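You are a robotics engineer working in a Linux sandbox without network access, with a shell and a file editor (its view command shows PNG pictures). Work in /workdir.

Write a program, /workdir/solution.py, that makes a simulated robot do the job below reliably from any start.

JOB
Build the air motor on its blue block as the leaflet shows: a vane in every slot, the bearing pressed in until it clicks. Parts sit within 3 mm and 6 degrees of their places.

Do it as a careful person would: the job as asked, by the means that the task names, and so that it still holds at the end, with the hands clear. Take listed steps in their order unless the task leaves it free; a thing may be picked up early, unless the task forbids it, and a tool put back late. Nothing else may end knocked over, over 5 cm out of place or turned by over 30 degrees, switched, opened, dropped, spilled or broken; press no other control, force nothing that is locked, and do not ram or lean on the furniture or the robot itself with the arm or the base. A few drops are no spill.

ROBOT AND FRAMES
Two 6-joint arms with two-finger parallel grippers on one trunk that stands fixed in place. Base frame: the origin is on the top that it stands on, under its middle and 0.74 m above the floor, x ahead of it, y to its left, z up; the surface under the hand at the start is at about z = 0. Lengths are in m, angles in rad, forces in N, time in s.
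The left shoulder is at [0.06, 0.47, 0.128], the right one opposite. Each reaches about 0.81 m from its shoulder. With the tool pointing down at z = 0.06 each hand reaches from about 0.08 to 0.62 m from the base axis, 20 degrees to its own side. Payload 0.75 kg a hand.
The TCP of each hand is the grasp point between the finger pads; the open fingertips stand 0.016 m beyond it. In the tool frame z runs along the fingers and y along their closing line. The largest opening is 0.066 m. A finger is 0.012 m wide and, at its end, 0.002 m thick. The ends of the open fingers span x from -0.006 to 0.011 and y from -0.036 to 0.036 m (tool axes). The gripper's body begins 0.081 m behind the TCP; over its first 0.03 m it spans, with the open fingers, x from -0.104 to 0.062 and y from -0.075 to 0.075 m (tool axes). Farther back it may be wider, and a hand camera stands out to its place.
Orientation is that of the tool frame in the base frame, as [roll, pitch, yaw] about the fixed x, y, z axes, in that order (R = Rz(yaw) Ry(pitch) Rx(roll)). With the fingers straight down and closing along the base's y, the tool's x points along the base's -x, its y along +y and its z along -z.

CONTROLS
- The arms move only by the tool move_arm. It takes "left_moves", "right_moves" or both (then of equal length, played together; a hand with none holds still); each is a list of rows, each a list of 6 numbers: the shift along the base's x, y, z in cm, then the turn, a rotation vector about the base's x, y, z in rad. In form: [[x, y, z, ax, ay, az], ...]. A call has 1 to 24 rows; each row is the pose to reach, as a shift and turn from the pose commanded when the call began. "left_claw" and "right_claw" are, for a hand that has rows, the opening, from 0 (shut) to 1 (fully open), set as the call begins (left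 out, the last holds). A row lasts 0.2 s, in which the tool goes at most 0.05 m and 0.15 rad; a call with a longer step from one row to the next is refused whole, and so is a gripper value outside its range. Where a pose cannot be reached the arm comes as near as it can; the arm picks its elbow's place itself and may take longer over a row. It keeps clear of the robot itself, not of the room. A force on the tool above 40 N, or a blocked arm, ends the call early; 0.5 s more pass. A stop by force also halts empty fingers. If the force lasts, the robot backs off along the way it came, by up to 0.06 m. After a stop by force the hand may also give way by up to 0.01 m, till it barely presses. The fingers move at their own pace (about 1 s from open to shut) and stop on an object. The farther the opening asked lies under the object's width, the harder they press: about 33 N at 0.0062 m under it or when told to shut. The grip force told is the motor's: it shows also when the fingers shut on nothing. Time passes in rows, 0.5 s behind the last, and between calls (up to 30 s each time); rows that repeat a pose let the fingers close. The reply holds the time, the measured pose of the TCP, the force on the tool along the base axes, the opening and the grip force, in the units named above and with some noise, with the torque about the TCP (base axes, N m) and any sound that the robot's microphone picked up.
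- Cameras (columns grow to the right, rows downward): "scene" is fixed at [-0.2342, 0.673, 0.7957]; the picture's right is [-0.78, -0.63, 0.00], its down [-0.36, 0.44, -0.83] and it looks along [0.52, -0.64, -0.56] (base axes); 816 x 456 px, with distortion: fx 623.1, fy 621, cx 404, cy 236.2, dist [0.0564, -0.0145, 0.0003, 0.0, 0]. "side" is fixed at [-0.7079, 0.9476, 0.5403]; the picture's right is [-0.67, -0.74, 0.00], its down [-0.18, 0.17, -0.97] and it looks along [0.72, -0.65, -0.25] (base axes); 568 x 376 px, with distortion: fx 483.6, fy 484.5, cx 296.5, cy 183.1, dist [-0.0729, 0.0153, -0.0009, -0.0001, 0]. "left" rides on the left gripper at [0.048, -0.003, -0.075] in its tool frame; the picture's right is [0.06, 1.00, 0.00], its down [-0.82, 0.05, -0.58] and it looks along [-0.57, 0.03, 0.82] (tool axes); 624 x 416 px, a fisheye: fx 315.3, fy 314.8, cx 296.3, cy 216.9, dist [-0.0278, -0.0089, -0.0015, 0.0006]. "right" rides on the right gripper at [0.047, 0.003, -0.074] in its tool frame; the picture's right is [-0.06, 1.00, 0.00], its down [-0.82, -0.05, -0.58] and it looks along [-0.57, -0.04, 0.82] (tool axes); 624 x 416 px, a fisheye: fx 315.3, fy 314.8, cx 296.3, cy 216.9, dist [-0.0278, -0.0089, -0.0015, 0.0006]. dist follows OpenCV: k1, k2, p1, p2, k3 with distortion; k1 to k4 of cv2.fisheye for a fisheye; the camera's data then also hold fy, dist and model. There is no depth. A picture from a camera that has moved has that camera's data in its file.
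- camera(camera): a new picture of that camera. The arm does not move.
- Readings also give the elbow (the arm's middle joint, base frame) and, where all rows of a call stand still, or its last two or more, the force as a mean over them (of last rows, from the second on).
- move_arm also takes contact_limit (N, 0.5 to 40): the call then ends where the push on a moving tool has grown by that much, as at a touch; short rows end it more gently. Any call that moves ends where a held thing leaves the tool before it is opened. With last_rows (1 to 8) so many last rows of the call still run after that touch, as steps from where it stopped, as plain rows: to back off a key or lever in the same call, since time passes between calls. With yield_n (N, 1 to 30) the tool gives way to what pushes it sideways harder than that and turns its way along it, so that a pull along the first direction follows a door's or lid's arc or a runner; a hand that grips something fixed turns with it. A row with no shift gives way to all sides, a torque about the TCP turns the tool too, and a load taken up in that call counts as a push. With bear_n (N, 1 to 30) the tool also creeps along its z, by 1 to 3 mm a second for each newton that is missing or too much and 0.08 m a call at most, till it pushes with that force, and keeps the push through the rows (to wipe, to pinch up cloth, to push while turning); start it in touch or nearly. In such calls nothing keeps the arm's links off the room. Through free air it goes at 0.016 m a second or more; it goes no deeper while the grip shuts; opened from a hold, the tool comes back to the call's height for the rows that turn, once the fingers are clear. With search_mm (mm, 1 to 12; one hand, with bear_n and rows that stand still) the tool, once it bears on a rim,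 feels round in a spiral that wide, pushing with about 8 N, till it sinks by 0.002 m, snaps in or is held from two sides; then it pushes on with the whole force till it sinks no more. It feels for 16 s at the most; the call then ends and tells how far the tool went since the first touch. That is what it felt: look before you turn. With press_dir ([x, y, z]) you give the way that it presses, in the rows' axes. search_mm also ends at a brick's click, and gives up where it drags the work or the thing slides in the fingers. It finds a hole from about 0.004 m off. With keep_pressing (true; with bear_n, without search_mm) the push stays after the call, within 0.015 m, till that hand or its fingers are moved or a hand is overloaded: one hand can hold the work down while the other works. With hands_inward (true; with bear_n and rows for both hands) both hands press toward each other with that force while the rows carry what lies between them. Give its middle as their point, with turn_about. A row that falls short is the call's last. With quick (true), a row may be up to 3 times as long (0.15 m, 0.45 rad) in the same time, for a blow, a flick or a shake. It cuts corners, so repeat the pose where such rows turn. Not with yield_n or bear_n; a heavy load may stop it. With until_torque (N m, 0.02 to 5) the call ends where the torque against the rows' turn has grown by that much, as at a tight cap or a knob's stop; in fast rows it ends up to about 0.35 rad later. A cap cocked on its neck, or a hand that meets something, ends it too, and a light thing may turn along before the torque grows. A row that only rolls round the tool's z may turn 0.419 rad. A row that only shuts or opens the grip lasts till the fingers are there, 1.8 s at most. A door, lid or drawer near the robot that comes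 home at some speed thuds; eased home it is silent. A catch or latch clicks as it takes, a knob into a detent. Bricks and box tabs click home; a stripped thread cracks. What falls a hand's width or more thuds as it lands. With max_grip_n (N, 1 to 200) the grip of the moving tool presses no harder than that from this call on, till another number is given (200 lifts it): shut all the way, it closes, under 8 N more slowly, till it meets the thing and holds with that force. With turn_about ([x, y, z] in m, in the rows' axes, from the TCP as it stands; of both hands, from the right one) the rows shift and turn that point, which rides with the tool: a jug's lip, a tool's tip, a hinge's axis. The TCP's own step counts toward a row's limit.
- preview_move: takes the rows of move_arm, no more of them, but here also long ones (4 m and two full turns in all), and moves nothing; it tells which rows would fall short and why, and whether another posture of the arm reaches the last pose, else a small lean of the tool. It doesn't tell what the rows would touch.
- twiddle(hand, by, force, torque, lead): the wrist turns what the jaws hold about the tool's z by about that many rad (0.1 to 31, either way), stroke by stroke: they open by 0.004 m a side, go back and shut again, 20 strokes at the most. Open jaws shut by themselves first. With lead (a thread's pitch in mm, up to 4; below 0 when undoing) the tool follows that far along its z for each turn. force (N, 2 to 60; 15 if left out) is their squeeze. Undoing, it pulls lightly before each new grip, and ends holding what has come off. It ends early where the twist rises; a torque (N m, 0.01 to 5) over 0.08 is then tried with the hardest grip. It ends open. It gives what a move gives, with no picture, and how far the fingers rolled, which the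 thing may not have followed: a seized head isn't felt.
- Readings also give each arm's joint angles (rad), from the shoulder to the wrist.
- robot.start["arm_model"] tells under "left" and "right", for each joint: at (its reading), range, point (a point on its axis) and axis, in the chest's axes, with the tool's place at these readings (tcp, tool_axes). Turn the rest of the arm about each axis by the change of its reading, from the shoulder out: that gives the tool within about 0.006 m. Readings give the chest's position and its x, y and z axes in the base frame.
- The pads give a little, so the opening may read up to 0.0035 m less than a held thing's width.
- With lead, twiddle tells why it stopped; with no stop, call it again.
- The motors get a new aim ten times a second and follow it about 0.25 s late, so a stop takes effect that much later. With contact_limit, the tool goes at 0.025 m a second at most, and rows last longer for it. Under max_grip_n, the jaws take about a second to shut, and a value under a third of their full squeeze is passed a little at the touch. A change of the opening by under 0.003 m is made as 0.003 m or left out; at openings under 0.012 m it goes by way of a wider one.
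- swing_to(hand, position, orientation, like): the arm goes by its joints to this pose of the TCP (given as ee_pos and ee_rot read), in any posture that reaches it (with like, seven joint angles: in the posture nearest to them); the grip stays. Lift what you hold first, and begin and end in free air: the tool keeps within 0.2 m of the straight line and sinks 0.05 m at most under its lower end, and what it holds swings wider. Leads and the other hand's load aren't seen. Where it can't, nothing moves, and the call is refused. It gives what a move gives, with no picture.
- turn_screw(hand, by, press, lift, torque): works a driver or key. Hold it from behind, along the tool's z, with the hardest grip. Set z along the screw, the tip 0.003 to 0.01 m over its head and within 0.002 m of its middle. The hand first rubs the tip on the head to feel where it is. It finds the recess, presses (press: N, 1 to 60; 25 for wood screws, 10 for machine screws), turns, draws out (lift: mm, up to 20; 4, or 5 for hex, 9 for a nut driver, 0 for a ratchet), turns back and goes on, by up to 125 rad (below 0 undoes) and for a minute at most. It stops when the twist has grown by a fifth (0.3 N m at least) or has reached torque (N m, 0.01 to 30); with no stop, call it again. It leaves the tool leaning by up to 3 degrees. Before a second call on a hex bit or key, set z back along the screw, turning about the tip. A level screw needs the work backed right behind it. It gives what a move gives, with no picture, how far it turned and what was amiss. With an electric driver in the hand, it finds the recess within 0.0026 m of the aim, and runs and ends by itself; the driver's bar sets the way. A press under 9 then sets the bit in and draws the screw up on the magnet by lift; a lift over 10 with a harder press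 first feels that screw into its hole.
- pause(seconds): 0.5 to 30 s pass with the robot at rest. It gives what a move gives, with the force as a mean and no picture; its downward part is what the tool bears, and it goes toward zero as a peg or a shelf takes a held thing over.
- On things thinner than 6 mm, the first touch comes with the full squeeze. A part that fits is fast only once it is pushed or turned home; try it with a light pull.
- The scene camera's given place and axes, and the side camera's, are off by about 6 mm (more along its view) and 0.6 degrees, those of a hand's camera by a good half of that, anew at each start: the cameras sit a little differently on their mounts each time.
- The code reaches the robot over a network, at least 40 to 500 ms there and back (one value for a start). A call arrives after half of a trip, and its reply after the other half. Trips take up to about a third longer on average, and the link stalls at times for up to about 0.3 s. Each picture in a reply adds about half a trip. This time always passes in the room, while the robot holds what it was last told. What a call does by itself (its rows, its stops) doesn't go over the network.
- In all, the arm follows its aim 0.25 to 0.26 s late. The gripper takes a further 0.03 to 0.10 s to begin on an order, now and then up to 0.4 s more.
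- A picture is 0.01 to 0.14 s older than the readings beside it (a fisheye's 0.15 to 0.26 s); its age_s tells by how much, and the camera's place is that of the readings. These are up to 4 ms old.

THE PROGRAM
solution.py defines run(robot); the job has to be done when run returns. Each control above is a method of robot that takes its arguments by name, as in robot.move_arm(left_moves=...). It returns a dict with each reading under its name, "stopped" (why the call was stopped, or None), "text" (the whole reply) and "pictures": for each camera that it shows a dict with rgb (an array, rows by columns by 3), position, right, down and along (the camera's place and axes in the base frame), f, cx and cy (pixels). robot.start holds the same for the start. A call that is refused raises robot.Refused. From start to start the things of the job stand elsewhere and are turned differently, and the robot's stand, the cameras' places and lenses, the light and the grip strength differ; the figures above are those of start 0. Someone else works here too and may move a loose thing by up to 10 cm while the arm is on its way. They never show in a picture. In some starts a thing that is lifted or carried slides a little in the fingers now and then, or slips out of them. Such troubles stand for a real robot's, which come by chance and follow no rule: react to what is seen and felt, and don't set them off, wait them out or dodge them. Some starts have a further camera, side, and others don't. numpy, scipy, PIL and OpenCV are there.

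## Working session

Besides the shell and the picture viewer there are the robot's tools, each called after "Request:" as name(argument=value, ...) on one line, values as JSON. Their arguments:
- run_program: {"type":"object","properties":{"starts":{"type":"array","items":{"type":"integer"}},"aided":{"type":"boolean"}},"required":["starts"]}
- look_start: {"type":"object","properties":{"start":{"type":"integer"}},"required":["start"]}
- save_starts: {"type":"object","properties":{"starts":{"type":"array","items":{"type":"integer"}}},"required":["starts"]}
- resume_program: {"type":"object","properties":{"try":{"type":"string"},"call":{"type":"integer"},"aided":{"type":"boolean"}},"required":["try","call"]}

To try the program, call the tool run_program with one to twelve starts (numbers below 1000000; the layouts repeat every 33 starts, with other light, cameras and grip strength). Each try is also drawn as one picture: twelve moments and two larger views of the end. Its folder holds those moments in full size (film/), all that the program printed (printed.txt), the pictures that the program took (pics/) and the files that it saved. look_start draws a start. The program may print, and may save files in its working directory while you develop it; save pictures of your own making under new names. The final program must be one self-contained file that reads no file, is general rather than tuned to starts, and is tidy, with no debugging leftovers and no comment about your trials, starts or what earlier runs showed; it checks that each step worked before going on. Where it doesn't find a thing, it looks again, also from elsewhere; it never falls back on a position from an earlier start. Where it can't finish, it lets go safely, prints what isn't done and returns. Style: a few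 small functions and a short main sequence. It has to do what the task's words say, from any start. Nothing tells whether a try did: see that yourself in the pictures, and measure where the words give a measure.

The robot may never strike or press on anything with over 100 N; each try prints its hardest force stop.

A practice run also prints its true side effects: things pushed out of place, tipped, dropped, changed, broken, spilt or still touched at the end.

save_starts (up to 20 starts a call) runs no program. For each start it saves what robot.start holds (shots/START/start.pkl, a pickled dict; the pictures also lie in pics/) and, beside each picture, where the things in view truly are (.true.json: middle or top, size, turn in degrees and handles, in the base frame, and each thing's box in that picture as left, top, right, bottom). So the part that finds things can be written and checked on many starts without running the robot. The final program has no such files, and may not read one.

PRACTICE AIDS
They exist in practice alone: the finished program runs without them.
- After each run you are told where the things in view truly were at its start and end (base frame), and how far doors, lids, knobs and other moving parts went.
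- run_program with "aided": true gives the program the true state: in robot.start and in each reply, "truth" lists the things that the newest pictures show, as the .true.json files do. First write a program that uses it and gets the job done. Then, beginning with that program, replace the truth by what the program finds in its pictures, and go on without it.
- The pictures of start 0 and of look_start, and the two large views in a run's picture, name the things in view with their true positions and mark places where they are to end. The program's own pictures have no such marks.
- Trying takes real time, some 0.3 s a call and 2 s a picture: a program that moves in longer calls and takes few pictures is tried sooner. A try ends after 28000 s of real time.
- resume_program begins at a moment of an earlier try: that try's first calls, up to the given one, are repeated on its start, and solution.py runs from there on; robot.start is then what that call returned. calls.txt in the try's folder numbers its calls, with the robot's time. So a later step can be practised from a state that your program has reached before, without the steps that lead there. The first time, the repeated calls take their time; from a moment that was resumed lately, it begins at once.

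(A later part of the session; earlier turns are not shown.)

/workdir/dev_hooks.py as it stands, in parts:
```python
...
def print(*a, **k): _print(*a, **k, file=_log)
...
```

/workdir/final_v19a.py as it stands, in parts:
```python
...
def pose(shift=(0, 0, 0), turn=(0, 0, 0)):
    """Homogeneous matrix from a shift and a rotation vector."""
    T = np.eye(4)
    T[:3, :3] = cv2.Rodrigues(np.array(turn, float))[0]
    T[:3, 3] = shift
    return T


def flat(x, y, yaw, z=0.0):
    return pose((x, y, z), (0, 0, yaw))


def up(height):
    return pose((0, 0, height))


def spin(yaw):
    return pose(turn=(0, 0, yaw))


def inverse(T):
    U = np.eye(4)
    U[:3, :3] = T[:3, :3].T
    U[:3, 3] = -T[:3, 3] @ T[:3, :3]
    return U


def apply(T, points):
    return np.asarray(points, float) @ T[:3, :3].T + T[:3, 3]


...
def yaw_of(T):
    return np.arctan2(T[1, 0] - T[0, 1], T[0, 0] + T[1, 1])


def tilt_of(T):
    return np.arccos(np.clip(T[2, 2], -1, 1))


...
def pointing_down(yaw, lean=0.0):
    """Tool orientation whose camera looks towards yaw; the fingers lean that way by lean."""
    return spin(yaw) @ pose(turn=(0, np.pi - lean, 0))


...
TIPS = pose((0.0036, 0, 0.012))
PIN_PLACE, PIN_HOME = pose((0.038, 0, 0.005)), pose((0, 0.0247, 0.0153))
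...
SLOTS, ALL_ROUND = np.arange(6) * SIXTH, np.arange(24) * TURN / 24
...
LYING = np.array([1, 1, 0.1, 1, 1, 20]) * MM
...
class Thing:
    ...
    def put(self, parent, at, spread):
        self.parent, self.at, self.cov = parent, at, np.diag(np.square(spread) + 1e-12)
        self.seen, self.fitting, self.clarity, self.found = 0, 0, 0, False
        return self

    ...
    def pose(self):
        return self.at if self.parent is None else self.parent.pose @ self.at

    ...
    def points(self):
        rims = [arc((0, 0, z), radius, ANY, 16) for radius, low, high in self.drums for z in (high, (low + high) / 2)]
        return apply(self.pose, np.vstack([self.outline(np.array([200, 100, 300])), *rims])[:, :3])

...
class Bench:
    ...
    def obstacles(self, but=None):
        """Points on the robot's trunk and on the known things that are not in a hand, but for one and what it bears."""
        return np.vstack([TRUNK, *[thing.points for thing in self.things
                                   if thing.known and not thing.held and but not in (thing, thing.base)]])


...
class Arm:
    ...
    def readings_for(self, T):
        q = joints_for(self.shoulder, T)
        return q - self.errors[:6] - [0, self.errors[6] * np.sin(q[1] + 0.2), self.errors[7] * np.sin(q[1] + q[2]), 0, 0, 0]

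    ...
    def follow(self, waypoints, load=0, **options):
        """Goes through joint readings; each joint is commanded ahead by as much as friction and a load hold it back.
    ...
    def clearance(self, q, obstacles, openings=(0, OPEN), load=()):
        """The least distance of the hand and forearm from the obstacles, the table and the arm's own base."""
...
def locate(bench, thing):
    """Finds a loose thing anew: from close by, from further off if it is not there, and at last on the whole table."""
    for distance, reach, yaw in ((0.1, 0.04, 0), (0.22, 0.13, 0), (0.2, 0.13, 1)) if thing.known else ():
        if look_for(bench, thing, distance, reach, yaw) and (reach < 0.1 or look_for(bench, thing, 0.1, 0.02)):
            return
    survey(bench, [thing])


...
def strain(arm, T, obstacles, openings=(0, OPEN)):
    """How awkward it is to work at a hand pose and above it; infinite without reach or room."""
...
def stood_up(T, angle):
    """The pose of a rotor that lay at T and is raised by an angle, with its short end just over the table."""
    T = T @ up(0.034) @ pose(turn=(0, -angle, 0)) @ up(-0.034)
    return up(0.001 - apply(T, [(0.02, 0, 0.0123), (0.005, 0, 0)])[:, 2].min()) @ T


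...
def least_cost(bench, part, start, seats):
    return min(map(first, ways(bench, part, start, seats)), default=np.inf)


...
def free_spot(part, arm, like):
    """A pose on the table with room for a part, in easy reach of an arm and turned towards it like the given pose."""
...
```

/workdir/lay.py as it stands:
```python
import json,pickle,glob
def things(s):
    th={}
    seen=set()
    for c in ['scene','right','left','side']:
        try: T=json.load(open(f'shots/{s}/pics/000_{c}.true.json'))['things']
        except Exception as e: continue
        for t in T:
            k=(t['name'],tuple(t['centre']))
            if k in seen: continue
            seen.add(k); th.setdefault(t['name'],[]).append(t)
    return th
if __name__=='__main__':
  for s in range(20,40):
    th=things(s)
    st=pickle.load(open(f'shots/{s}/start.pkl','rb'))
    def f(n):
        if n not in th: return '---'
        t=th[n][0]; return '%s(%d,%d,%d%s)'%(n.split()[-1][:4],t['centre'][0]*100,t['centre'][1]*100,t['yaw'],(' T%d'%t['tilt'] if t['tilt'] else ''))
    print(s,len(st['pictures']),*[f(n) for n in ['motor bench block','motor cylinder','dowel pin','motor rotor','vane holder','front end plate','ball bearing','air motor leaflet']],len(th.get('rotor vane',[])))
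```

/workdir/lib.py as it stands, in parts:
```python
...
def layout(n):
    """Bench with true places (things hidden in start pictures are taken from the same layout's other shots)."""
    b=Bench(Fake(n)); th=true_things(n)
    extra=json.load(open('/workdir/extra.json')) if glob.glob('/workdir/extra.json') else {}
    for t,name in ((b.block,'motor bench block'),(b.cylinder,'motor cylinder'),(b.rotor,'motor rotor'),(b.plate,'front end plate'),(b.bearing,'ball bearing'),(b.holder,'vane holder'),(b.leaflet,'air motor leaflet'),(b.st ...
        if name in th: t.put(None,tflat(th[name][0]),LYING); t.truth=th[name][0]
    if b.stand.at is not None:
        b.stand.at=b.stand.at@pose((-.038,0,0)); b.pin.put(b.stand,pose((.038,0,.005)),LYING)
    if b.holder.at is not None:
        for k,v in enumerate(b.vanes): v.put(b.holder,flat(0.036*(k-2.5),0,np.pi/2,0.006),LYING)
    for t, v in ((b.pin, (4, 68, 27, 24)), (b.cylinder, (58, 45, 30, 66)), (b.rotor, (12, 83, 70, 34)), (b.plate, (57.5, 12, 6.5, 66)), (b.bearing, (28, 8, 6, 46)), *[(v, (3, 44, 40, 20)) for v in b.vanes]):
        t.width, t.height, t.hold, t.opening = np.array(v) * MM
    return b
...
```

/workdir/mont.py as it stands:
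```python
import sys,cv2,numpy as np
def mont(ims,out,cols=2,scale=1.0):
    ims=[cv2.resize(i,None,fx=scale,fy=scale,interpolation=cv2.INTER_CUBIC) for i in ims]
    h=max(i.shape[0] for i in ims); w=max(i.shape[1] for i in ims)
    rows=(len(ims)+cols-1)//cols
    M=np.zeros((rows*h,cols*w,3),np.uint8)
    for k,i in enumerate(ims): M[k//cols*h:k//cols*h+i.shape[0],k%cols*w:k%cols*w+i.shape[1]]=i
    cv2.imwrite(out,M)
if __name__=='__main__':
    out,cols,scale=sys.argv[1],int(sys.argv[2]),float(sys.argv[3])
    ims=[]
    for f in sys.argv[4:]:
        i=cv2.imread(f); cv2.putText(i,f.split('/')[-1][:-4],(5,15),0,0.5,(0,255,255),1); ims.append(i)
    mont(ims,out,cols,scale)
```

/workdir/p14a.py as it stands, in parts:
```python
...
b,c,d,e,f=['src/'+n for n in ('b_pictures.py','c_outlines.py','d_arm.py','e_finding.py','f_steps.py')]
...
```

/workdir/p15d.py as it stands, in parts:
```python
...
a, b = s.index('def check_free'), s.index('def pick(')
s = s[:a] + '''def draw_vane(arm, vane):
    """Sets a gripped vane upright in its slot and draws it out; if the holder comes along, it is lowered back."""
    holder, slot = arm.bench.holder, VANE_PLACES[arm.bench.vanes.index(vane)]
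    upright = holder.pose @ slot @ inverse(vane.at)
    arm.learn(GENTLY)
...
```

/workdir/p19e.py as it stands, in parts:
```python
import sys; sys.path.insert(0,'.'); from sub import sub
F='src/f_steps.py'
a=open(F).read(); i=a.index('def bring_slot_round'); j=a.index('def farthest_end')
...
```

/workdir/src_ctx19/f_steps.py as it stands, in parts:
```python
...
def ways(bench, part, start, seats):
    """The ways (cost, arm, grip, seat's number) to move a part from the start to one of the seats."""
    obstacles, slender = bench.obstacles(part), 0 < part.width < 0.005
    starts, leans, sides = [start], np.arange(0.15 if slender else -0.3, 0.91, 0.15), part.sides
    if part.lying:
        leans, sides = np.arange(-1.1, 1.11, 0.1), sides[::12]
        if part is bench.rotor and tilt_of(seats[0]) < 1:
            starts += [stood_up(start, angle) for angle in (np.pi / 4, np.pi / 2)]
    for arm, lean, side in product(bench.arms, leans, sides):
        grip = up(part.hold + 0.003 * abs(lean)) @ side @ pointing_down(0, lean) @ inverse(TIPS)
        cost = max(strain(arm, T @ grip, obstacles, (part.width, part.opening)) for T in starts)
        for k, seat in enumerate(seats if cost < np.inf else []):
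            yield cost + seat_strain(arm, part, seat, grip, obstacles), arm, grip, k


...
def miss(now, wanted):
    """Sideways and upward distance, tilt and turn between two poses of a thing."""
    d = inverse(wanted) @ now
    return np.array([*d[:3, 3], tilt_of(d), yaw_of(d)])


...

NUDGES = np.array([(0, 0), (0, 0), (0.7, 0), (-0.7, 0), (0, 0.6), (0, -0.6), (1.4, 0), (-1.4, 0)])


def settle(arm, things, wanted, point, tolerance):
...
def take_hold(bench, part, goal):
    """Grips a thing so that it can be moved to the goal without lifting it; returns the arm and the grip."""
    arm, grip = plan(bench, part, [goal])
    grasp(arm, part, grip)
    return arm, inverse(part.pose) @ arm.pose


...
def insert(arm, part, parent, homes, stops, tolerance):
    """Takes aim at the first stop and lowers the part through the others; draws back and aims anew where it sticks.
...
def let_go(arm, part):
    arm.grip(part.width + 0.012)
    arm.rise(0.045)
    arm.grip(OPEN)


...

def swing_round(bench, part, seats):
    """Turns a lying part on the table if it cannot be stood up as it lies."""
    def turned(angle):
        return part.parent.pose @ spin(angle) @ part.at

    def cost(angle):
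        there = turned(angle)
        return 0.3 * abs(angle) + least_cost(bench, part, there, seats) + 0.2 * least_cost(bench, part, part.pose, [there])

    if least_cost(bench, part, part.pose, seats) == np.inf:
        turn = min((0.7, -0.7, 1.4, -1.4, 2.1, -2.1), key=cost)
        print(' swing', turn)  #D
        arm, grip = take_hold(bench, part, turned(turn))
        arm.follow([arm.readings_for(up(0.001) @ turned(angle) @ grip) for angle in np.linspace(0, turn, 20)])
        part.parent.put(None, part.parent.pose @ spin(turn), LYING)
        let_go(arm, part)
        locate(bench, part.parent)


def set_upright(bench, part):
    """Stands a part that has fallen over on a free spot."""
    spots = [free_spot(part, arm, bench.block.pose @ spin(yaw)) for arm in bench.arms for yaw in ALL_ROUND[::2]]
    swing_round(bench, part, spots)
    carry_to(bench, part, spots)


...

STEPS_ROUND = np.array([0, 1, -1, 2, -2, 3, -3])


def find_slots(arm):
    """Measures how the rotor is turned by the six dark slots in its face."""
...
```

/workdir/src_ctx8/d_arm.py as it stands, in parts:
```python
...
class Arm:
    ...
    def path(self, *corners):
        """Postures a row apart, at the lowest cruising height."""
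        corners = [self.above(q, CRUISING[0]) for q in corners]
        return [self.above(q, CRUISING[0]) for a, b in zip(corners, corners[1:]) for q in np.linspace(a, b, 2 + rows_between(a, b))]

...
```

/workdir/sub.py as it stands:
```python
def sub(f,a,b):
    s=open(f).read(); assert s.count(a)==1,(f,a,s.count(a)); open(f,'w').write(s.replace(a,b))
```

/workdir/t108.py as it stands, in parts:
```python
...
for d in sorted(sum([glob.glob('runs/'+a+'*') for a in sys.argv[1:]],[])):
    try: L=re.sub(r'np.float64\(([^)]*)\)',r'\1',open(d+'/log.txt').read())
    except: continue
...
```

```bash
cd /workdir && sed -n 150,312p src/c_outlines.py; cat src/a_geometry.py
```

```text
                        (14.77, 15.39, -15.99), (21, 30.5, -48.4)])
    return (corners + [0, opening / MM / 2, 0]) * [1, sign, 1]


def fingers_outline(opening):
    return np.vstack([line(*finger_edges(opening, sign)[k:k + 2], sign * BRIGHT, n)
                      for sign in (1, -1) for k, n in ((1, 16), (2, 6), (3, 16))])


def leaflet_rows(half, shares, n):
    """Level lines across the leaflet at some shares of its height."""
    return np.vstack([line((-half, 153 * k - 96, 262 * k), (half, 153 * k - 96, 262 * k), ANY, n) for k in shares])


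def leaflet_outline(eye):
    return leaflet_rows(210, np.linspace(0, 1, 16), 22)


# ---------------------------------------------------------------- the things

TRUNK = np.vstack([arc((-0.33 * np.clip(z - 90, 0, 480), 0, z), 54 if z < 60 else 30 if z < 100 else 22,
                       ANY, 24 if z < 100 else 12) for z in range(10, 700, 20)])[:, :3]
TIPS = pose((0.0036, 0, 0.012))
PIN_PLACE, PIN_HOME = pose((0.038, 0, 0.005)), pose((0, 0.0247, 0.0153))
SIXTH = TURN / 6
SLOTS, ALL_ROUND = np.arange(6) * SIXTH, np.arange(24) * TURN / 24
ROUND_SIDES = [spin(yaw) for yaw in ALL_ROUND]
FLAT_SIDES = [flat(x, 0, yaw) for x in (0.003, -0.003) for yaw in (0, np.pi)]
LYING = np.array([1, 1, 0.1, 1, 1, 20]) * MM
SLIDING = np.array([1.2, 0.3, 2.5, 15, 70, 25]) * MM
STANDING = np.array([0.4, 0.4, 0.3, 30, 30, 0]) * MM


class Thing:
    """Something seen by its outline. Its pose counts from its parent: the table (None), a hand or another thing.

    drums are its solid round parts (radius, low, high), and deck hides what sticks in it below that height.
    pattern holds the level edges to search for, at the given turns and step.
    mark is a hole (middle, radius) that tells how it is turned, among the multiples of an angle.
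    size is a part's width between the fingers, its height, the height at which it is held and the opening to take it with.
    fallen lists how it may lie other than upright.
    """

    play = LYING

    def __init__(self, name, outline, drums=(), deck=-np.inf, pattern=(), turns=(0,), step=0.002, mark=None,
                 size=(0, 0, 0, 0)):
        self.name, self.outline, self.drums, self.deck = name, outline, drums, deck
        self.pattern, self.turns, self.step, self.mark, self.fallen = pattern, turns, step, mark, []
        self.width, self.height, self.hold, self.opening = np.array(size) * MM
        self.sides = ROUND_SIDES if drums else FLAT_SIDES
        self.put(None, None, np.zeros(6))

    def put(self, parent, at, spread):
        self.parent, self.at, self.cov = parent, at, np.diag(np.square(spread) + 1e-12)
        self.seen, self.fitting, self.clarity, self.found = 0, 0, 0, False
        return self

    def doubt(self, share):
        self.cov = self.cov + np.diag(np.square(share * (SLIDING if self.held else self.play)))

    def shifted(self, x):
        """Held things slide and turn about the fingertips, others about their own origin."""
        change = pose(x[:3], x[3:])
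        return TIPS @ change @ inverse(TIPS) @ self.at if self.held else self.at @ change

    @property
    def held(self):
        return isinstance(self.parent, Arm)

    @property
    def lying(self):
        return self.parent in self.fallen

    @property
    def base(self):
        """The thing that stands on the table and carries this one."""
        return self.parent.base if isinstance(self.parent, Thing) else self

    @property
    def known(self):
        return self.base.at is not None

    @property
    def pose(self):
        return self.at if self.parent is None else self.parent.pose @ self.at

    @property
    def points(self):
        rims = [arc((0, 0, z), radius, ANY, 16) for radius, low, high in self.drums for z in (high, (low + high) / 2)]
        return apply(self.pose, np.vstack([self.outline(np.array([200, 100, 300])), *rims])[:, :3])

    @property
    def share(self):
        return self.fitting / (self.seen + 4)


class Fallen(Thing):
    """The look of a part that has tipped over by an angle, with its foot at a place. Its flat pattern tips with it."""

    def __init__(self, name, outline, foot, angle, pattern):
        self.laid = pose(np.array(foot) * MM, (0, angle, 0))
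        if angle < np.pi / 2:
            self.play, pattern = np.array([2, 2, 5, 1, 100, 100]) * MM, [placed(self.laid, np.vstack(pattern))]
            pattern[0][:, 2] = pattern[0][:, 2].round(2)
        super().__init__(name, partial(self.tipped, outline), pattern=pattern, turns=np.arange(0, TURN, 0.15))

    def tipped(self, outline, eye):
        return placed(self.laid, outline(apply(inverse(self.laid), eye * MM) / MM))


class Bench:
    """The two arms and what is known of the things on the table."""

    def __init__(self, robot):
        self.robot, self.arms = robot, [Arm(robot, side, self) for side in ('right', 'left')]
        self.leaflet = Thing('leaflet', leaflet_outline, turns=np.arange(-2.1, -1, 0.04))
        self.block = Thing('block', block_outline, deck=33, turns=np.arange(0, np.pi, 0.06), step=0.003,
                           pattern=[oblong(60, 55, 34, BLUE, 8), arc((0, 0, 32), 29, -BLUE, 30)],
                           mark=((0, 24.7, 31.5), 2.2, np.pi / 2), size=(120, 34, 0, 0))
        self.holder = Thing('vane holder', vane_holder_outline, deck=19, turns=np.arange(0, np.pi, 0.04), step=0.003,
                            pattern=[oblong(112, 23, 18, -BLUE, 8, 12)], size=(46, 18, 11, 60))
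        self.stand = Thing('pin stand', pin_stand_outline, deck=20, turns=np.arange(0, np.pi, 0.06), step=0.003,
                           pattern=[oblong(65, 32, 19, -BLUE, 7)], mark=((-30, 0, 19), 6.4, np.pi))
        self.cylinder = Thing('cylinder', cylinder_outline, [(29, 0, 45)], turns=np.arange(8) * TURN / 8, pattern=[
            arc((0, 0, 45), 29, -BRIGHT, 30), arc((0, 0, 0), 29, -BRIGHT, 30), arc((0, 0, 45), 29, BLUE, 24),
            arc((0, -3, 45), 23.5, -BLUE, 24)], mark=((0, 24.7, 45), 2.2, 0.01), size=(58, 45, 30, 66))
        self.plate = Thing('front plate', plate_outline, [(28.7, 0, 12)], step=0.0015, pattern=[
            arc((0, 0, 12), 29, BLUE, 40), arc((0, 0, 12), 29, BRIGHT, 30), arc((0, 0, 6), 6.5, -BRIGHT, 12)],
            mark=((0, 24.7, 12), 2.2, 0.01), size=(57.5, 12, 6.5, 66))
        self.rotor = Thing('rotor', rotor_outline, ROTOR_DRUMS, turns=np.arange(8) * TURN / 48, step=0.0015,
                           pattern=[rotor_face(STEEL), arc((0, 0, 56), 19.5, BLUE, 24)], size=(12, 83, 70, 34))
        self.rotor.fallen = [Fallen('lying rotor', lying_rotor_outline, (-41.5, 0, 20), np.pi / 2, lying_rotor_pattern())]
        self.cylinder.fallen = [Fallen('lying cylinder', lying_cylinder_outline, (-22.5, 0, 29), np.pi / 2, [
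            oblong(x, y, 29, -BRIGHT, 5) for x, y in ((23, 29), (27, 32))])]
        self.plate.fallen = [Fallen('leaning plate', plate_outline, (0, 0, z), angle, [
            arc((0, 0, 12), 29, BRIGHT, 30), arc((0, 0, 12), 14.5, -BRIGHT, 14), arc((0, 0, 6), 6.5, -BRIGHT, 14)])
            for z, angle in ((54, 0.8), (18, 0.7), (10, 0.35))]
        self.bearing = Thing('bearing', bearing_outline, [(13.8, 0, 8)], step=0.0012, size=(28, 8, 6, 46),
                             pattern=[arc((0, 0, 8), 11.8, RED, 30), arc((0, 0, 8), 7.8, -RED, 20)])
        self.loose = [self.block, self.holder, self.stand, self.cylinder, self.plate, self.rotor, self.bearing]
        self.pin = Thing('pin', pin_outline, [(2, 0, 68)], size=(4, 68, 27, 24))
        self.pin.put(self.stand, PIN_PLACE, STANDING * 1.5)
        self.vanes = [Thing('vane', vane_outline, size=(3, 44, 40, 20)) for _ in HOLDER_SLOTS]
        for vane, place in zip(self.vanes, VANE_PLACES):
            vane.put(self.holder, place, STANDING + LYING * [0.4, 0.4, 0, 0, 0, 2])
        self.things, self.stack = [self.leaflet, *self.loose, self.pin, *self.vanes], [self.block]
        self.movable, self.active = [self.holder, self.cylinder, self.plate, self.bearing], None

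    @property
    def carried(self):
        return [thing for thing in self.things if thing.held]

    def nearest(self, point):
        """The arm that carries something, or else the one nearest to a point."""
        return min([part.parent for part in self.carried] or self.arms, key=lambda arm: np.linalg.norm(arm.shoulder - point))

    def obstacles(self, but=None):
        """Points on the robot's trunk and on the known things that are not in a hand, but for one and what it bears."""
        return np.vstack([TRUNK, *[thing.points for thing in self.things
                                   if thing.known and not thing.held and but not in (thing, thing.base)]])


"""Builds the air motor on its blue block: pin and cylinder, rotor, six vanes, front plate, bearing."""
import re
from contextlib import suppress
from functools import partial
from itertools import product, takewhile
from operator import itemgetter

import cv2
import numpy as np
from scipy.linalg import block_diag
from scipy.spatial import KDTree
from scipy.spatial.transform import Rotation

MM = 1e-3
TURN = 2 * np.pi
first = itemgetter(0)


class Trouble(Exception):
    """A step could not be finished."""


class OutOfReach(Trouble):
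    """No grip takes a part from where it stands to its place."""


class Slid(Trouble):
    """The held part has moved far in the fingers."""


# ---------------------------------------------------------------- poses

def pose(shift=(0, 0, 0), turn=(0, 0, 0)):
    """Homogeneous matrix from a shift and a rotation vector."""
    T = np.eye(4)
    T[:3, :3] = cv2.Rodrigues(np.array(turn, float))[0]
    T[:3, 3] = shift
    return T


def flat(x, y, yaw, z=0.0):
    return pose((x, y, z), (0, 0, yaw))


def up(height):
    return pose((0, 0, height))


def spin(yaw):
    return pose(turn=(0, 0, yaw))


def inverse(T):
    U = np.eye(4)
    U[:3, :3] = T[:3, :3].T
    U[:3, 3] = -T[:3, 3] @ T[:3, :3]
    return U


def apply(T, points):
    return np.asarray(points, float) @ T[:3, :3].T + T[:3, 3]


def turn_of(T):
    return Rotation.from_matrix(T[:3, :3]).as_rotvec()


def yaw_of(T):
    return np.arctan2(T[1, 0] - T[0, 1], T[0, 0] + T[1, 1])


def tilt_of(T):
    return np.arccos(np.clip(T[2, 2], -1, 1))


def bearing_of(vector):
    return np.arctan2(vector[1], vector[0])


def wrap(angle, period=TURN):
    return (angle + period / 2) % period - period / 2


def pointing_down(yaw, lean=0.0):
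    """Tool orientation whose camera looks towards yaw; the fingers lean that way by lean."""
    return spin(yaw) @ pose(turn=(0, np.pi - lean, 0))


# ---------------------------------------------------------------- arm geometry

UPPER_ARM, FOREARM, HAND = np.array([0.06, 0, 0.3]), 0.3, 0.2
LOWEST = np.array([-3.0, -1.25, 0.25, -2.9, 0.2, -2.95])
HIGHEST = np.array([3.0, 1.19, 3.0, 2.9, 2.14, 2.95])


def tool_at(shoulder, q):
    """TCP pose for the six joint angles."""
    upper = pose(shoulder, (0, 0, q[0])) @ pose(turn=(0, q[1], 0))
    wrist = upper @ pose(UPPER_ARM, (0, q[2], 0)) @ pose((0, 0, FOREARM), (0, 0, q[3])) @ pose(turn=(0, q[4], 0))
    return wrist @ pose((0, 0, HAND), (0, 0, q[5]))


def joints_for(shoulder, T):
    """Joint angles (elbow up) for a TCP pose; NaN where it is out of reach."""
    w = T[:3, 3] - HAND * T[:3, 2] - shoulder
    d, upper = np.linalg.norm(w), np.linalg.norm(UPPER_ARM)
    if not 0.02 < d < upper + FOREARM + 0.002:
        return np.full(6, np.nan)
    d = min(d, upper + FOREARM - 1e-6)
    waist, slope = bearing_of(w), np.arctan2(np.hypot(w[0], w[1]), w[2])
    lift = slope - np.arccos((upper ** 2 + d * d - FOREARM ** 2) / (2 * upper * d)) - np.arctan2(*UPPER_ARM[::2])
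    fore = slope + np.arccos((FOREARM ** 2 + d * d - upper ** 2) / (2 * FOREARM * d))
    M = (spin(waist) @ pose(turn=(0, fore, 0))).T @ T
    return np.array([waist, lift, fore - lift, bearing_of(M[:, 2]), tilt_of(M), np.arctan2(M[2, 1], -M[2, 0])])
```

```bash
cd /workdir && ls -d runs/*/log.txt | wc -l; grep -H "TROUBLE" runs/0[5-9]*/log.txt | sed -E 's/\[[0-9]+ c[0-9]+\] ?//g; s/runs\///; s/\/log.txt//' | grep -E "slipped|met some|in the fingers" | cut -c1-140; cat dev_hooks.py | head -120
```

```text
230
054_start50:TROUBLE set_cylinder the cylinder has slipped from the fingers
054_start52:TROUBLE set_cylinder the arm met something on its way
054_start52:TROUBLE set_cylinder the arm met something on its way
054_start52:TROUBLE set_cylinder the arm met something on its way
058_start97:TROUBLE set_vane the vane cannot be seen in the fingers
058_start97:TROUBLE set_vane the vane cannot be seen in the fingers
060_start70:TROUBLE set_plate the arm met something on its way
060_start73:TROUBLE set_plate the arm met something on its way
060_start85:TROUBLE set_plate the arm met something on its way
061_start111:TROUBLE set_rotor the arm met something on its way
061_start111:TROUBLE set_rotor the arm met something on its way
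061_start111:TROUBLE set_rotor the arm met something on its way
061_start111:TROUBLE set_rotor the arm met something on its way
061_start117:TROUBLE set_plate the arm met something on its way
061_start128:TROUBLE set_cylinder the cylinder has slipped from the fingers
061_start128:TROUBLE set_cylinder the arm met something on its way
063_start111:TROUBLE uns_test the arm met something on its way
063_start111:TROUBLE uns_test the rotor has slipped from the fingers
063_start111:TROUBLE uns_test the rotor has slipped from the fingers
063_start111:TROUBLE uns_test the rotor has slipped from the fingers
064_start162:TROUBLE set_rotor the rotor has slipped from the fingers
071_start200:TROUBLE set_cylinder the cylinder cannot be seen in the fingers
071_start47:TROUBLE set_rotor the arm met something on its way
071_start49:TROUBLE set_cylinder the arm met something on its way
077_start219:TROUBLE set_cylinder the arm met something on its way
080_start245:TROUBLE set_plate the front plate cannot be seen in the fingers
080_start245:TROUBLE set_plate the front plate cannot be seen in the fingers
081_start241:TROUBLE set_cylinder the cylinder has slipped from the fingers
081_start247:TROUBLE set_plate the arm met something on its way
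081_start248:TROUBLE set_rotor the rotor has slipped from the fingers
087_start293:TROUBLE set_plate the front plate has slipped from the fingers
087_start295:TROUBLE set_cylinder the cylinder cannot be seen in the fingers
087_start295:TROUBLE set_cylinder the cylinder cannot be seen in the fingers
088_start275:TROUBLE set_plate the front plate cannot be seen in the fingers
088_start275:TROUBLE set_plate the front plate has slipped from the fingers
088_start291:TROUBLE set_plate the front plate has slipped from the fingers
# ---- dev hooks
import pickle, os, base64, zlib
np.set_printoptions(precision=2, suppress=True, linewidth=200)
_adjust = adjust
DEV = dict(n=0, calls=0); LASTSCORE = []
def adjust(picture, things, frames, cov, reaches):
    x, P, counts = _adjust(picture, things, frames, cov, reaches)
    if DEV.get('quiet'): return x, P, counts
    im = cv2.resize(picture.rgb[..., ::-1].astype(np.uint8), None, fx=2, fy=2, interpolation=cv2.INTER_CUBIC)
    o = np.vstack(list(map(placed, frames(x), visible_outlines(things, frames(x)))))
    found, normal, seen, ok = picture.edges(o, 2.5)
    uv = picture.pixels(o[:, :3]); good = (ok > 0) & (np.abs(np.sum((uv - found) * normal, 1)) < .9)
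    for u, s, g in zip(uv, seen, good):
        if s: cv2.circle(im, tuple(int(v) for v in np.round((u + .5) * 2 - .5)), 1, (0, 255, 0) if g else (0, 0, 255), -1)
    DEV['n'] += 1
    cv2.putText(im, '%d c%d' % (DEV['n'], DEV['calls']), (330, 20), 0, .6, (0, 255, 255), 1)
    cv2.imwrite('ov%03d.jpg' % DEV['n'], im, [cv2.IMWRITE_JPEG_QUALITY, 85])
    print('[%d c%d]' % (DEV['n'], DEV['calls']), end='')
    return x, P, counts
class Counting:
    def __init__(s, robot): note_truth(robot.start.get('truth', [])); s.r = robot; s.start = robot.start; s.Refused = robot.Refused
    def __getattr__(s, name):
        f = getattr(s.r, name)
        def call(*a, **k):
            DEV['calls'] += 1
            if DEV['calls'] > 1200 or DEV.get('troubles', 0) > 5: raise RuntimeError('enough')
            import time; t0 = time.time(); out = f(*a, **k); DEV[name] = DEV.get(name, 0) + time.time() - t0
            if out.get('stopped'): print('STOPPED', out['stopped'])
            if name == 'move_arm':
                side = 'left' if 'left_moves' in k else 'right'
                open('moves.txt', 'a').write(repr((DEV['calls'], side, len(k[side + '_moves']), out['time_s'], list(out[side + '_joint angles']), list(out[side + '_ft_force']), list(out[side + '_moment']), bool(out.get('stopped')))) + '\n')
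            if 'truth' in out: note_truth(out['truth'])
            for l in out.get('text', '').split('\n'):
                if any(w in l.lower() for w in ('click', 'thud', 'sound', 'crack', 'heard')): print('SOUND', l[:200])
            return out
        return call
    def __reduce__(s): return (int, ())
def truth(robot, name):
    return [t for t in robot.start['truth'] if t['name'] == name]
def true_flat(t, z=0): return flat(t['centre'][0], t['centre'][1], np.radians(t['yaw']), z)
class _P(pickle.Pickler):
    def persistent_id(s, o):
        if isinstance(o, Counting): return 'robot'
        if callable(o) and globals().get(getattr(o, '__name__', '')) is o: return 'g:' + o.__name__
class _U(pickle.Unpickler):
    def persistent_load(s, k): return s.robot if k == 'robot' else globals()[k[2:]]
def checkpoint(tag, state):
    _P(open('state_%s.pkl' % tag, 'wb')).dump((state, DEV['calls'])); print('CHECKPOINT', tag, 'call', DEV['calls'])
def restore(robot, run, tag):
    import glob
    u = _U(open(sorted(glob.glob('/workdir/runs/%s*/state_%s.pkl' % (run, tag)))[-1], 'rb')); u.robot = robot
    state, DEV['calls'] = u.load(); return state
_log = open('log.txt', 'w', buffering=1)
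_print = print
def print(*a, **k): _print(*a, **k, file=_log)
def aided_bench(robot):
    b = Bench(robot)
    for t, name in ((b.block, 'motor bench block'), (b.cylinder, 'motor cylinder'), (b.rotor, 'motor rotor'), (b.plate, 'front end plate'), (b.bearing, 'ball bearing'), (b.holder, 'vane holder'), (b.leaflet, 'air motor leaflet'), (b.stand, 'dowel pin')):
        t.put(None, true_flat(truth(robot, name)[0]), LYING * [5, 5, 1, 1, 1, 2])
    b.stand.at = b.stand.at @ pose((-.038, 0, 0))
    return b
def said(arm): return [l for l in arm.reply['text'].split('\n') if not l.startswith(('left', 'chest', 'right', 'time'))]
def tell(*names):
    return [(x['name'].split()[-1], [round(v * 1e3) for v in x['centre']], x['yaw'], x['tilt']) for x in DEV.get('truth', []) if any(x['name'].endswith(n) for n in names) and x['centre'][2] > 0.035]

_track, _best_guess = track, best_guess
def best_guess(arm, picture, things, guesses, least, reaches):
    DEV['quiet'] = True
    try: r = _best_guess(arm, picture, things, guesses, least, reaches)
    finally: DEV['quiet'] = False
    if r:
        keep = snapshot(*things)
        for t in things: t.cov = np.eye(6) * 1e-12
        arm.fit(picture, things, (2.5,)); recall(keep)
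    return r
_look_around = look_around
def look_around(arm, picture, things):
    print(' wide', [(t.name, t.seen, t.fitting) for t in things], end=''); at = things[0].at
    DEV['quiet'] = True
    try: r = _look_around(arm, picture, things)
    finally: DEV['quiet'] = False
    keep = snapshot(*things)
    arm.fit(picture, things, (2.5,)); recall(keep)
    print(' ->', (things[0].at - at)[:3, 3] * 1e3, [(t.seen, t.fitting) for t in things])
    return r
_find_lean = find_lean
def find_lean(pin, sights, levels):
    r = _find_lean(pin, sights, levels) or True
    print(' lean', r, len(sights), apply(pin.at, [0, 0, .068]) * 1e3 - [0, 0, 34], round(tilt_of(pin.at), 3), (pin.seen, pin.fitting), [m for m in in_motor() if 'pin' in m])
    return r
def track(arm, things):
    _P(open('tr_%03d.pkl' % (DEV['calls'] + 1), 'wb')).dump((dict(arm=arm, things=things), DEV['calls']))
    return _track(arm, things)

NAMES = dict(block='motor bench block', cylinder='motor cylinder', rotor='motor rotor', bearing='ball bearing', leaflet='air motor leaflet', pin='dowel pin', vane='rotor vane')
NAMES.update({'lying rotor': 'motor rotor', 'lying cylinder': 'motor cylinder', 'leaning plate': 'front end plate', 'front plate': 'front end plate', 'vane holder': 'vane holder', 'pin stand': 'rotor holder'})
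LAST = {}
def note_truth(T):
    DEV['truth'] = T
    for t in T:
        old = LAST.get(t['name'])
        if old and t['name'] != 'rotor vane' and max(old['centre'][2], t['centre'][2]) < .044 and abs(old['centre'][2] - t['centre'][2]) < .003 and np.linalg.norm(np.subtract(old['centre'], t['centre'])) > .008:
            print('MOVED', t['name'], old['centre'], old['yaw'], '->', t['centre'], t['yaw'], t['tilt'])
        LAST[t['name']] = t
def near_truth(thing, at):
    t = LAST.get(NAMES.get(thing.name))
    return round(1e3 * float(np.linalg.norm(at[:2, 3] - t['centre'][:2]))) if t else None
def off_truth(thing):
    t = LAST.get(NAMES.get(thing.name))
    return t and 'true-off %s %.0f' % (np.round(1e3 * (thing.pose[:2, 3] - t['centre'][:2])), np.degrees(wrap(yaw_of(thing.pose) - np.radians(t['yaw']))))
def held_truth(part):
    c = apply(part.pose, [0, 0, part.height / 2]); T = [t for t in DEV.get('truth', []) if t['name'] == NAMES.get(part.name)]
    t = T and min(T, key=lambda t: np.linalg.norm(c - t['centre']))
    return t and 'true %s tilt %d' % (np.round(1e3 * (t['centre'] - c)), t['tilt'])
def in_motor():
    B = LAST.get('motor bench block')
    if not B: return [[]]
    rel = lambda t: apply(inverse(true_flat(B)), t['centre']) * 1e3
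    inside = [t for t in DEV.get('truth', []) if t is not B and np.linalg.norm(rel(t)[:2]) < 35]
    return ['%s %s %d/%d' % (t['name'].split()[-1][:3], np.round(rel(t)).astype(int), np.degrees(wrap(np.radians(t['yaw'] - B['yaw']))), t['tilt']) for t in inside if t['name'] != 'rotor vane'] + [
```

```bash
cd /workdir; nproc; cat > t110.py <<'E'
from lib import *
import time
b=layout(16)
print([(t.name, t.at is not None and t.pose[:2,3]) for t in b.loose], np.degrees(yaw_of(b.block.at)))
b.cylinder.put(b.block, up(.031), LYING); b.pin.put(b.block, PIN_HOME, LYING); b.stack=[b.block,b.pin,b.cylinder]
r=b.rotor; f=r.fallen[0]
seats=[b.block.pose@flat(0,0,y,.0203) for y in ALL_ROUND]
for yaw in np.radians([20,110,200,290]):
    f.put(None, flat(.337,.122,yaw), LYING); r.put(f,f.laid,np.zeros(6))
    t=time.time()
    spots = [free_spot(r, arm, b.block.pose @ spin(y)) for arm in b.arms for y in ALL_ROUND[::2]]
    print(np.degrees(yaw), KDTree(b.obstacles(r)[:,:2]).query(r.points[:,:2])[0].min(), least_cost(b,r,r.pose,seats), least_cost(b,r,r.pose,spots), least_cost(b,r,r.pose,[r.pose]), time.time()-t)
E
python3 t110.py
```

```text
2
[('block', array([0.25, 0.09])), ('vane holder', array([ 0.13, -0.19])), ('pin stand', array([0.27, 0.26])), ('cylinder', array([0.45, 0.09])), ('front plate', array([ 0.3 , -0.12])), ('rotor', array([0.36, 0.06])), ('bearing', array([ 0.13, -0.04]))] -88.0
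20.0 0.0021999688545138478 3.7451190866192636 3.595450455362455 1.9907870479332475 0.9025447368621826
110.0 0.01327278942488203 inf inf inf 0.6978402137756348
200.0 0.0011308854459623396 inf inf inf 1.0368547439575195
290.0 0.0120282666725936 6.16794876404469 6.1421721074035585 4.052602874549205 0.8232266902923584
```

```bash
cd /workdir && python3 -c "
import cv2,numpy as np
ims=[cv2.imread(f'runs/090_start313/pics/{n}_left.png') for n in (310,355)]
cv2.imwrite('v/a.png',np.hstack(ims))"
```

```text
(no output)
```

View /workdir/v/a.png

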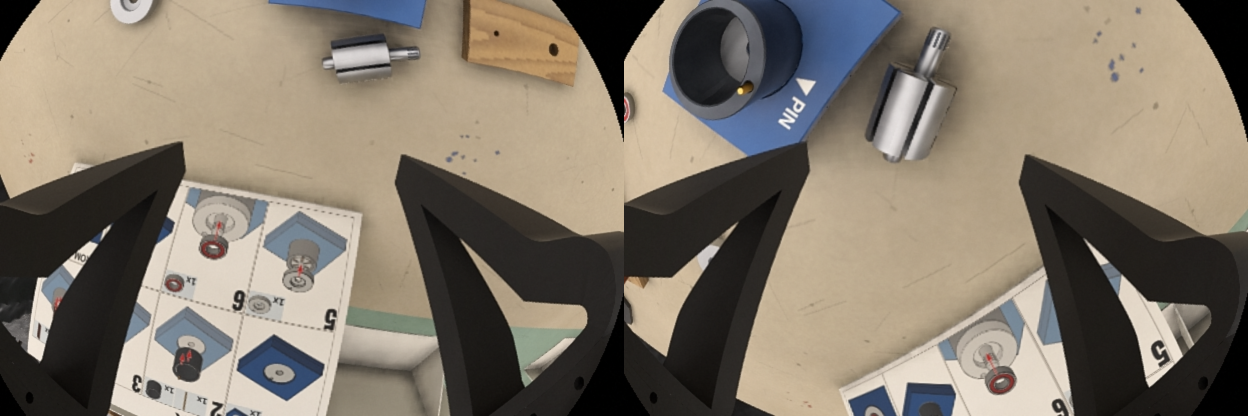

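```bash
cd /workdir && cat > t111.py <<'E'
from lib import *
b=layout(16)
b.cylinder.put(b.block, up(.031), LYING); b.pin.put(b.block, PIN_HOME, LYING); b.stack=[b.block,b.pin,b.cylinder]
r=b.rotor; f=r.fallen[0]
f.put(None, flat(.337,.122,np.radians(100)), LYING); r.put(f,f.laid,np.zeros(6))
ob=b.obstacles(r)
for arm in b.arms:
  for side in r.sides[::12]:
    for lean in np.arange(-1.7,1.71,.2):
        grip = up(r.hold + 0.003 * abs(lean)) @ side @ pointing_down(0, lean) @ inverse(TIPS)
        T=r.pose@grip
        if T[2,2]>-.3: continue
        q=arm.readings_for(T)
        if np.isnan(q).any(): continue
        U=stood_up(r.pose,np.pi/2)@grip; q2=arm.readings_for(U)
        print(arm.side, round(yaw_of(side)), round(lean,1), q, arm.readings_for(up(.07)@T), round(arm.clearance(q,ob,(r.width,r.opening)),3), round(strain(arm,T,ob,(r.width,r.opening)),1), q2, round(strain(arm,U,ob,(r.width,r.opening)),1))
E
python3 t111.py
```

```text
left 0 0.5 [-0.51  0.33  2.4  -2.    0.85 -0.43] [-0.51  0.09  2.38 -1.76  0.76 -0.78] -0.042 inf [-0.99  0.73  1.01  0.2   1.86 -2.73] 3.3
left 0 0.7 [-0.57  0.23  2.34 -1.73  0.61 -0.77] [-0.57  0.02  2.29 -1.35  0.61 -1.23] -0.014 inf [-1.02  0.91  0.75  0.29  2.13 -2.69] inf
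left 0 0.9 [-0.64  0.19  2.25 -1.2   0.48 -1.35] [-0.64  0.01  2.17 -0.85  0.61 -1.76] 0.0 inf [-1.04  1.24  0.2   0.49  2.51 -2.51] inf
left 0 1.1 [-0.71  0.19  2.13 -0.61  0.53 -1.97] [-0.71  0.05  2.04 -0.44  0.73 -2.17] 0.005 1.6 [nan nan nan nan nan nan] inf
left 0 1.3 [-0.78  0.23  1.99 -0.24  0.71 -2.36] [-0.78  0.11  1.89 -0.2   0.92 -2.42] 0.004 1.5 [nan nan nan nan nan nan] inf
left 0 1.5 [-0.84  0.31  1.84 -0.05  0.93 -2.56] [-0.84  0.21  1.73 -0.04  1.14 -2.57] 0.004 1.5 [nan nan nan nan nan nan] inf
left 0 1.7 [-0.89  0.41  1.67  0.07  1.17 -2.66] [-0.89  0.32  1.57  0.06  1.37 -2.65] 0.005 1.6 [nan nan nan nan nan nan] inf
left 3 -1.7 [-0.9   0.43  1.65  0.07  1.18  0.47] [-0.9   0.34  1.54  0.06  1.38  0.48] 0.005 1.0 [nan nan nan nan nan nan] inf
left 3 -1.5 [-0.85  0.33  1.81 -0.05  0.94  0.58] [-0.85  0.22  1.7  -0.04  1.15  0.57] 0.004 0.9 [nan nan nan nan nan nan] inf
left 3 -1.3 [-0.79  0.25  1.97 -0.23  0.72  0.77] [-0.79  0.13  1.86 -0.19  0.93  0.7 ] 0.004 1.1 [nan nan nan nan nan nan] inf
left 3 -1.1 [-0.72  0.19  2.11 -0.58  0.54  1.14] [-0.72  0.06  2.01 -0.43  0.74  0.95] 0.005 1.4 [nan nan nan nan nan nan] inf
left 3 -0.9 [-0.65  0.18  2.23 -1.17  0.48  1.75] [-0.65  0.02  2.15 -0.82  0.61  1.35] 0.005 1.9 [nan nan nan nan nan nan] inf
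left 3 -0.7 [-0.58  0.22  2.33 -1.7   0.6   2.33] [-0.58  0.02  2.27 -1.32  0.61  1.87] 0.002 3.5 [-1.02  0.95  0.69  0.29  2.15  0.45] inf
left 3 -0.5 [-0.52  0.31  2.39 -1.99  0.83  2.68] [-0.52  0.07  2.36 -1.74  0.75  2.32] -0.0 inf [-1.    0.76  0.97  0.2   1.87  0.41] 3.0
```

```bash
cd /workdir && cp -r src src_ctx20a && cat > p20a.py <<'E'
import sys; sys.path.insert(0,'.')
from sub import sub
s=open('src/f_steps.py').read()
a=s.index('def swing_round('); b=s.index('def set_upright(')
sub('src/f_steps.py', s[a:b], '''def swing_round(bench, part, seats):
    """Turns and shifts a lying part on the table, clear of its neighbours, so that it can be stood up."""
    others, points = KDTree(bench.obstacles(part)[:, :2]), apply(inverse(part.pose), part.points)

    def way(move):
        return [flat(x, y, 0) @ part.parent.pose @ spin(turn) @ part.at for x, y, turn in np.linspace(0, move, 20)]

    def cost(move):
        room, end = [others.query(apply(T, points)[:, :2])[0].min() for T in way(move)], way(move)[-1]
        if min(room) < min(room[0] - 0.002, 0.008):
            return np.inf
        return np.abs(move) @ [8, 8, 0.5] + least_cost(bench, part, end, seats) + least_cost(bench, part, part.pose, [end])

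    poses = way(min(product((0, 0.035, -0.035), (0, 0.035, -0.035), 0.7 * STEPS_ROUND), key=cost))
    print(' swing', miss(poses[-1] @ inverse(part.at), part.parent.pose))  #D
    arm, grip = take_hold(bench, part, poses[-1])
    arm.follow([arm.readings_for(up(0.001) @ T @ grip) for T in poses])
    part.parent.put(None, poses[-1] @ inverse(part.at), LYING)
    let_go(arm, part)
    locate(bench, part.parent)


''')
sub('src/f_steps.py','''    swing_round(bench, part, spots)
''','''    if least_cost(bench, part, part.pose, spots) == np.inf:
        swing_round(bench, part, spots)
''')
sub('src/f_steps.py','''STEPS_ROUND = np.array([0, 1, -1, 2, -2, 3, -3])


''','')
sub('src/f_steps.py','''(1.4, 0), (-1.4, 0)])
''','''(1.4, 0), (-1.4, 0)])
STEPS_ROUND = np.array([0, 1, -1, 2, -2, 3, -3])
''')
sub('src/c_outlines.py','size=(12, 83, 70, 34)','size=(12, 83, 70, 26)')
E
python3 p20a.py; sed -i 's/(b.rotor, (12, 83, 70, 34))/(b.rotor, (12, 83, 70, 26))/' lib.py; grep -n -B3 -A4 "the rotor's slots" src/f_steps.py
cat > t112.py <<'E'
import lib,sys,time
from lib import *
rng=np.random.default_rng(int(sys.argv[2]))
class Done(Exception): pass
def th(bench, part, goal):
    raise Done(miss(goal@inverse(part.at), part.parent.pose)[[0,1,4]], least_cost(bench, part, part.pose,[goal]), goal)
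lib.take_hold=th
for n in [16]+list(range(int(sys.argv[2]),33,2)):
    b=layout(n)
    r=getattr(b,sys.argv[1]); f=r.fallen[0]
    if r.at is None or b.block.at is None: continue
    b.pin.put(b.block, PIN_HOME, LYING); b.stack=[b.block,b.pin]
    if r is b.rotor: b.cylinder.put(b.block, up(.031), LYING); b.stack.append(b.cylinder)
    p=r.at[:2,3]; tree=KDTree(b.obstacles(r)[:,:2])
    for k in range(50):
        f.put(None, flat(.337,.122,np.radians(110)) if n==16 and k==0 else flat(*(p+rng.normal(0,.04,2)),rng.uniform(0,7)), LYING); r.put(f,f.laid,np.zeros(6))
        gap=tree.query(r.points[:,:2])[0].min()
        if gap>.004: break
    t=time.time()
    spots = [free_spot(r, arm, b.block.pose @ spin(y)) for arm in b.arms for y in ALL_ROUND[::2]]
    c=least_cost(b,r,r.pose,spots); out=''
    if c==np.inf:
        try: swing_round(b,r,spots)
        except Done as d: out=(d.args[0], round(d.args[1],1), round(least_cost(b,r,d.args[2],spots),1))
    print(n, f.at[:2,3], round(gap*1e3), round(c,1), *out, round(time.time()-t), flush=True)
E
(timeout 560 python3 t112.py rotor 0 > /tmp/a.txt &  timeout 560 python3 t112.py cylinder 1 > /tmp/b.txt; wait); cat /tmp/a.txt; echo; cat /tmp/b.txt
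```

```text
530-        part.at = up(home[2, 3] - part.at[2, 3]) @ part.at
531-
532-
533:# ---------------------------------------------------------------- the rotor's slots
534-
535-def find_slots(arm):
536-    """Measures how the rotor is turned by the six dark slots in its face."""
537-    rotor, picture, ring = arm.bench.rotor, track(arm, arm.bench.stack), arc((0, 0, 56), 15, ANY, 120)[:, :3]
16 [0.34 0.12] 13 inf [ 0.03 -0.01 -0.7 ] 3.8 3.2 10
0 [ 0.12 -0.02] 35 5.2 1
2 [ 0.21 -0.02] 14 5.0 1
4 [0.14 0.14] 58 3.9 0
6 [0.28 0.15] 16 3.4 1
8 [0.37 0.09] 16 5.3 0
10 [0.34 0.02] 5 inf [0. 0. 0.] inf inf 8
12 [0.32 0.15] 38 3.1 1
14 [0.41 0.09] 17 inf [ 0.05  0.01 -1.4 ] 2.1 3.2 11
16 [0.34 0.12] 13 inf [ 0.03 -0.01 -0.7 ] 3.8 3.2 10
18 [0.18 0.04] 59 inf [ 0.03 -0.01  0.  ] 2.0 3.3 22
20 [ 0.2  -0.06] 36 3.8 1
22 [0.46 0.18] 97 inf [ 0.01 -0.03  1.4 ] 2.1 3.2 20
24 [0.12 0.07] 57 inf [ 0. -0.  0.] inf inf 26
26 [0.22 0.2 ] 79 4.4 0
28 [0.3  0.15] 31 3.3 1
30 [0.33 0.12] 42 inf [0. 0. 0.] inf inf 23
32 [ 0.22 -0.03] 60 4.0 1

16 [0.46 0.12] 19 4.6 0
1 [ 0.25 -0.07] 31 3.5 1
3 [0.07 0.19] 90 3.4 1
5 [ 0.12 -0.11] 23 3.4 1
7 [0.15 0.04] 67 3.7 1
9 [0.14 0.1 ] 79 3.3 1
11 [ 0.29 -0.25] 46 3.2 1
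13 [ 0.25 -0.09] 37 3.9 1
15 [0.01 0.22] 129 3.3 1
17 [ 0.27 -0.14] 21 5.3 0
19 [ 0.32 -0.11] 88 4.0 1
21 [0.18 0.08] 42 3.2 1
23 [0.45 0.07] 43 inf [-0.04 -0.03  0.  ] 2.0 3.3 17
25 [ 0.29 -0.21] 115 3.2 1
27 [0.17 0.02] 17 3.3 1
29 [0.39 0.06] 48 5.2 0
31 [ 0.34 -0.34] 22 3.2 1
```

```bash
cd /workdir && cat > p20b.py <<'E'
import sys; sys.path.insert(0,'.')
from sub import sub
sub('src/f_steps.py','''        leans, sides = np.arange(-1.1, 1.11, 0.1), sides[::12]
        if part is bench.rotor and tilt_of(seats[0]) < 1:
''','''        raised = tilt_of(seats[0]) < 1
        leans, sides = np.linspace(-1, 1, 23) * (1.1 if raised else 1.8), sides[::12]
        if part is bench.rotor and raised:
''')
E
python3 p20b.py; (timeout 560 python3 t112.py rotor 0 > /tmp/a.txt &  timeout 560 python3 t112.py rotor 1 > /tmp/b.txt; wait); grep inf /tmp/a.txt; echo; grep inf /tmp/b.txt; sed -n 120,200p dev_hooks.py; cat dev_lost.py
```

```text
16 [0.34 0.12] 13 inf [ 0.03 -0.01 -0.7 ] 2.0 3.2 9
10 [0.34 0.02] 5 inf [0. 0. 0.] 2.8 inf 8
14 [0.41 0.09] 17 inf [ 0.03 -0.02 -1.4 ] 1.4 3.4 10
16 [0.34 0.12] 13 inf [ 0.03 -0.01 -0.7 ] 2.0 3.2 9
18 [0.18 0.04] 59 inf [ 0.03 -0.01  0.  ] 1.4 3.3 22
22 [0.46 0.18] 97 inf [ 0.01 -0.03  1.4 ] 1.2 3.2 20
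24 [0.12 0.07] 57 inf [0.  0.  1.4] 1.1 3.6 32
30 [0.33 0.12] 42 inf [-0.03  0.    0.7 ] 1.3 3.3 25

16 [0.34 0.12] 13 inf [ 0.03 -0.01 -0.7 ] 2.0 3.2 10
3 [0.27 0.14] 64 inf [0.03 0.01 0.  ] 1.1 3.3 22
5 [ 0.13 -0.  ] 49 inf [-0.05 -0.    0.  ] 1.3 4.4 25
11 [0.37 0.04] 59 inf [ 0.04 -0.02  0.7 ] 1.3 3.3 21
13 [ 0.14 -0.27] 133 inf [-0.03  0.02  0.  ] 1.4 3.5 21
17 [0.06 0.1 ] 34 inf [ 0.   0.  -0.7] 1.4 3.5 22
23 [0.32 0.15] 17 inf [-0.   -0.03  0.  ] 1.7 3.3 11
    return ['%s %s %d/%d' % (t['name'].split()[-1][:3], np.round(rel(t)).astype(int), np.degrees(wrap(np.radians(t['yaw'] - B['yaw']))), t['tilt']) for t in inside if t['name'] != 'rotor vane'] + [
        sorted((round(rel(t)[2]), round(float(np.hypot(*rel(t)[:2])), 1), t['tilt']) for t in inside if t['name'] == 'rotor vane')]
def small(views):
    import copy
    out = [(p, copy.copy(q)) for p, q in views]
    for _, q in out: q.rgb, q.mask = q.rgb.astype(np.uint8), q.mask.astype(np.uint8)
    return out
def film(bench):
    DEV['troubles'] = DEV.get('troubles', 0) + 1
    cv2.imwrite('trouble%d.jpg' % DEV['calls'], np.asarray(bench.robot.camera(camera='scene')['pictures']['scene']['rgb'])[..., ::-1])
    print('  truth', [(t['name'].split()[-1], np.round(np.array(t['centre']) * 1e3).astype(int).tolist(), t['tilt']) for t in DEV.get('truth', [])])
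def refresh(b):
    class R: start = pickle.load(open('/workdir/shots/0/start.pkl', 'rb'))
    fresh = Bench(R)
    for t, f in zip(b.things, fresh.things):
        for k, v in vars(f).items():
            if k not in ('parent', 'at', 'cov') and (k != 'fallen' or not isinstance(t.fallen, list)) and (k != 'mark' or t is not b.block): setattr(t, k, v)
    for a in b.arms: a.mishaps = getattr(a, "mishaps", [])
    return b
_attempt, _Bench, _run = attempt, Bench, run
def attempt(bench, step):
    DEV['step'] = DEV.get('step', -1) + 1
    if DEV['step'] < FROM[1] or DEV['step'] > UNTIL: return
    checkpoint('s%d' % DEV['step'], dict(bench=bench)); print('STEP', step.__name__)
    return _attempt(bench, step)
def run(robot):
    import time, traceback
    robot, t0 = Counting(robot), time.time()
    if FROM[0]:
        b = refresh(restore(robot, FROM[0], 's%d' % FROM[1])['bench'])
        globals()['Bench'] = lambda robot: globals().update(Bench=_Bench) or b
    try: _run(robot)
    except RuntimeError: print("ENOUGH")
    except Exception: print(traceback.format_exc())
    print('END', DEV['calls'], round(time.time() - t0), 'cam', round(DEV.get('camera', 0)), 'move', round(DEV.get('move_arm', 0)), 'cpu', round(time.process_time()), in_motor())


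_refresh = refresh
def refresh(b):
    b = _refresh(b)
    for arm in b.arms:
        arm.reply = b.robot.start; arm.command = arm.reading; arm.take_up(); arm.parked = False
    return b
```

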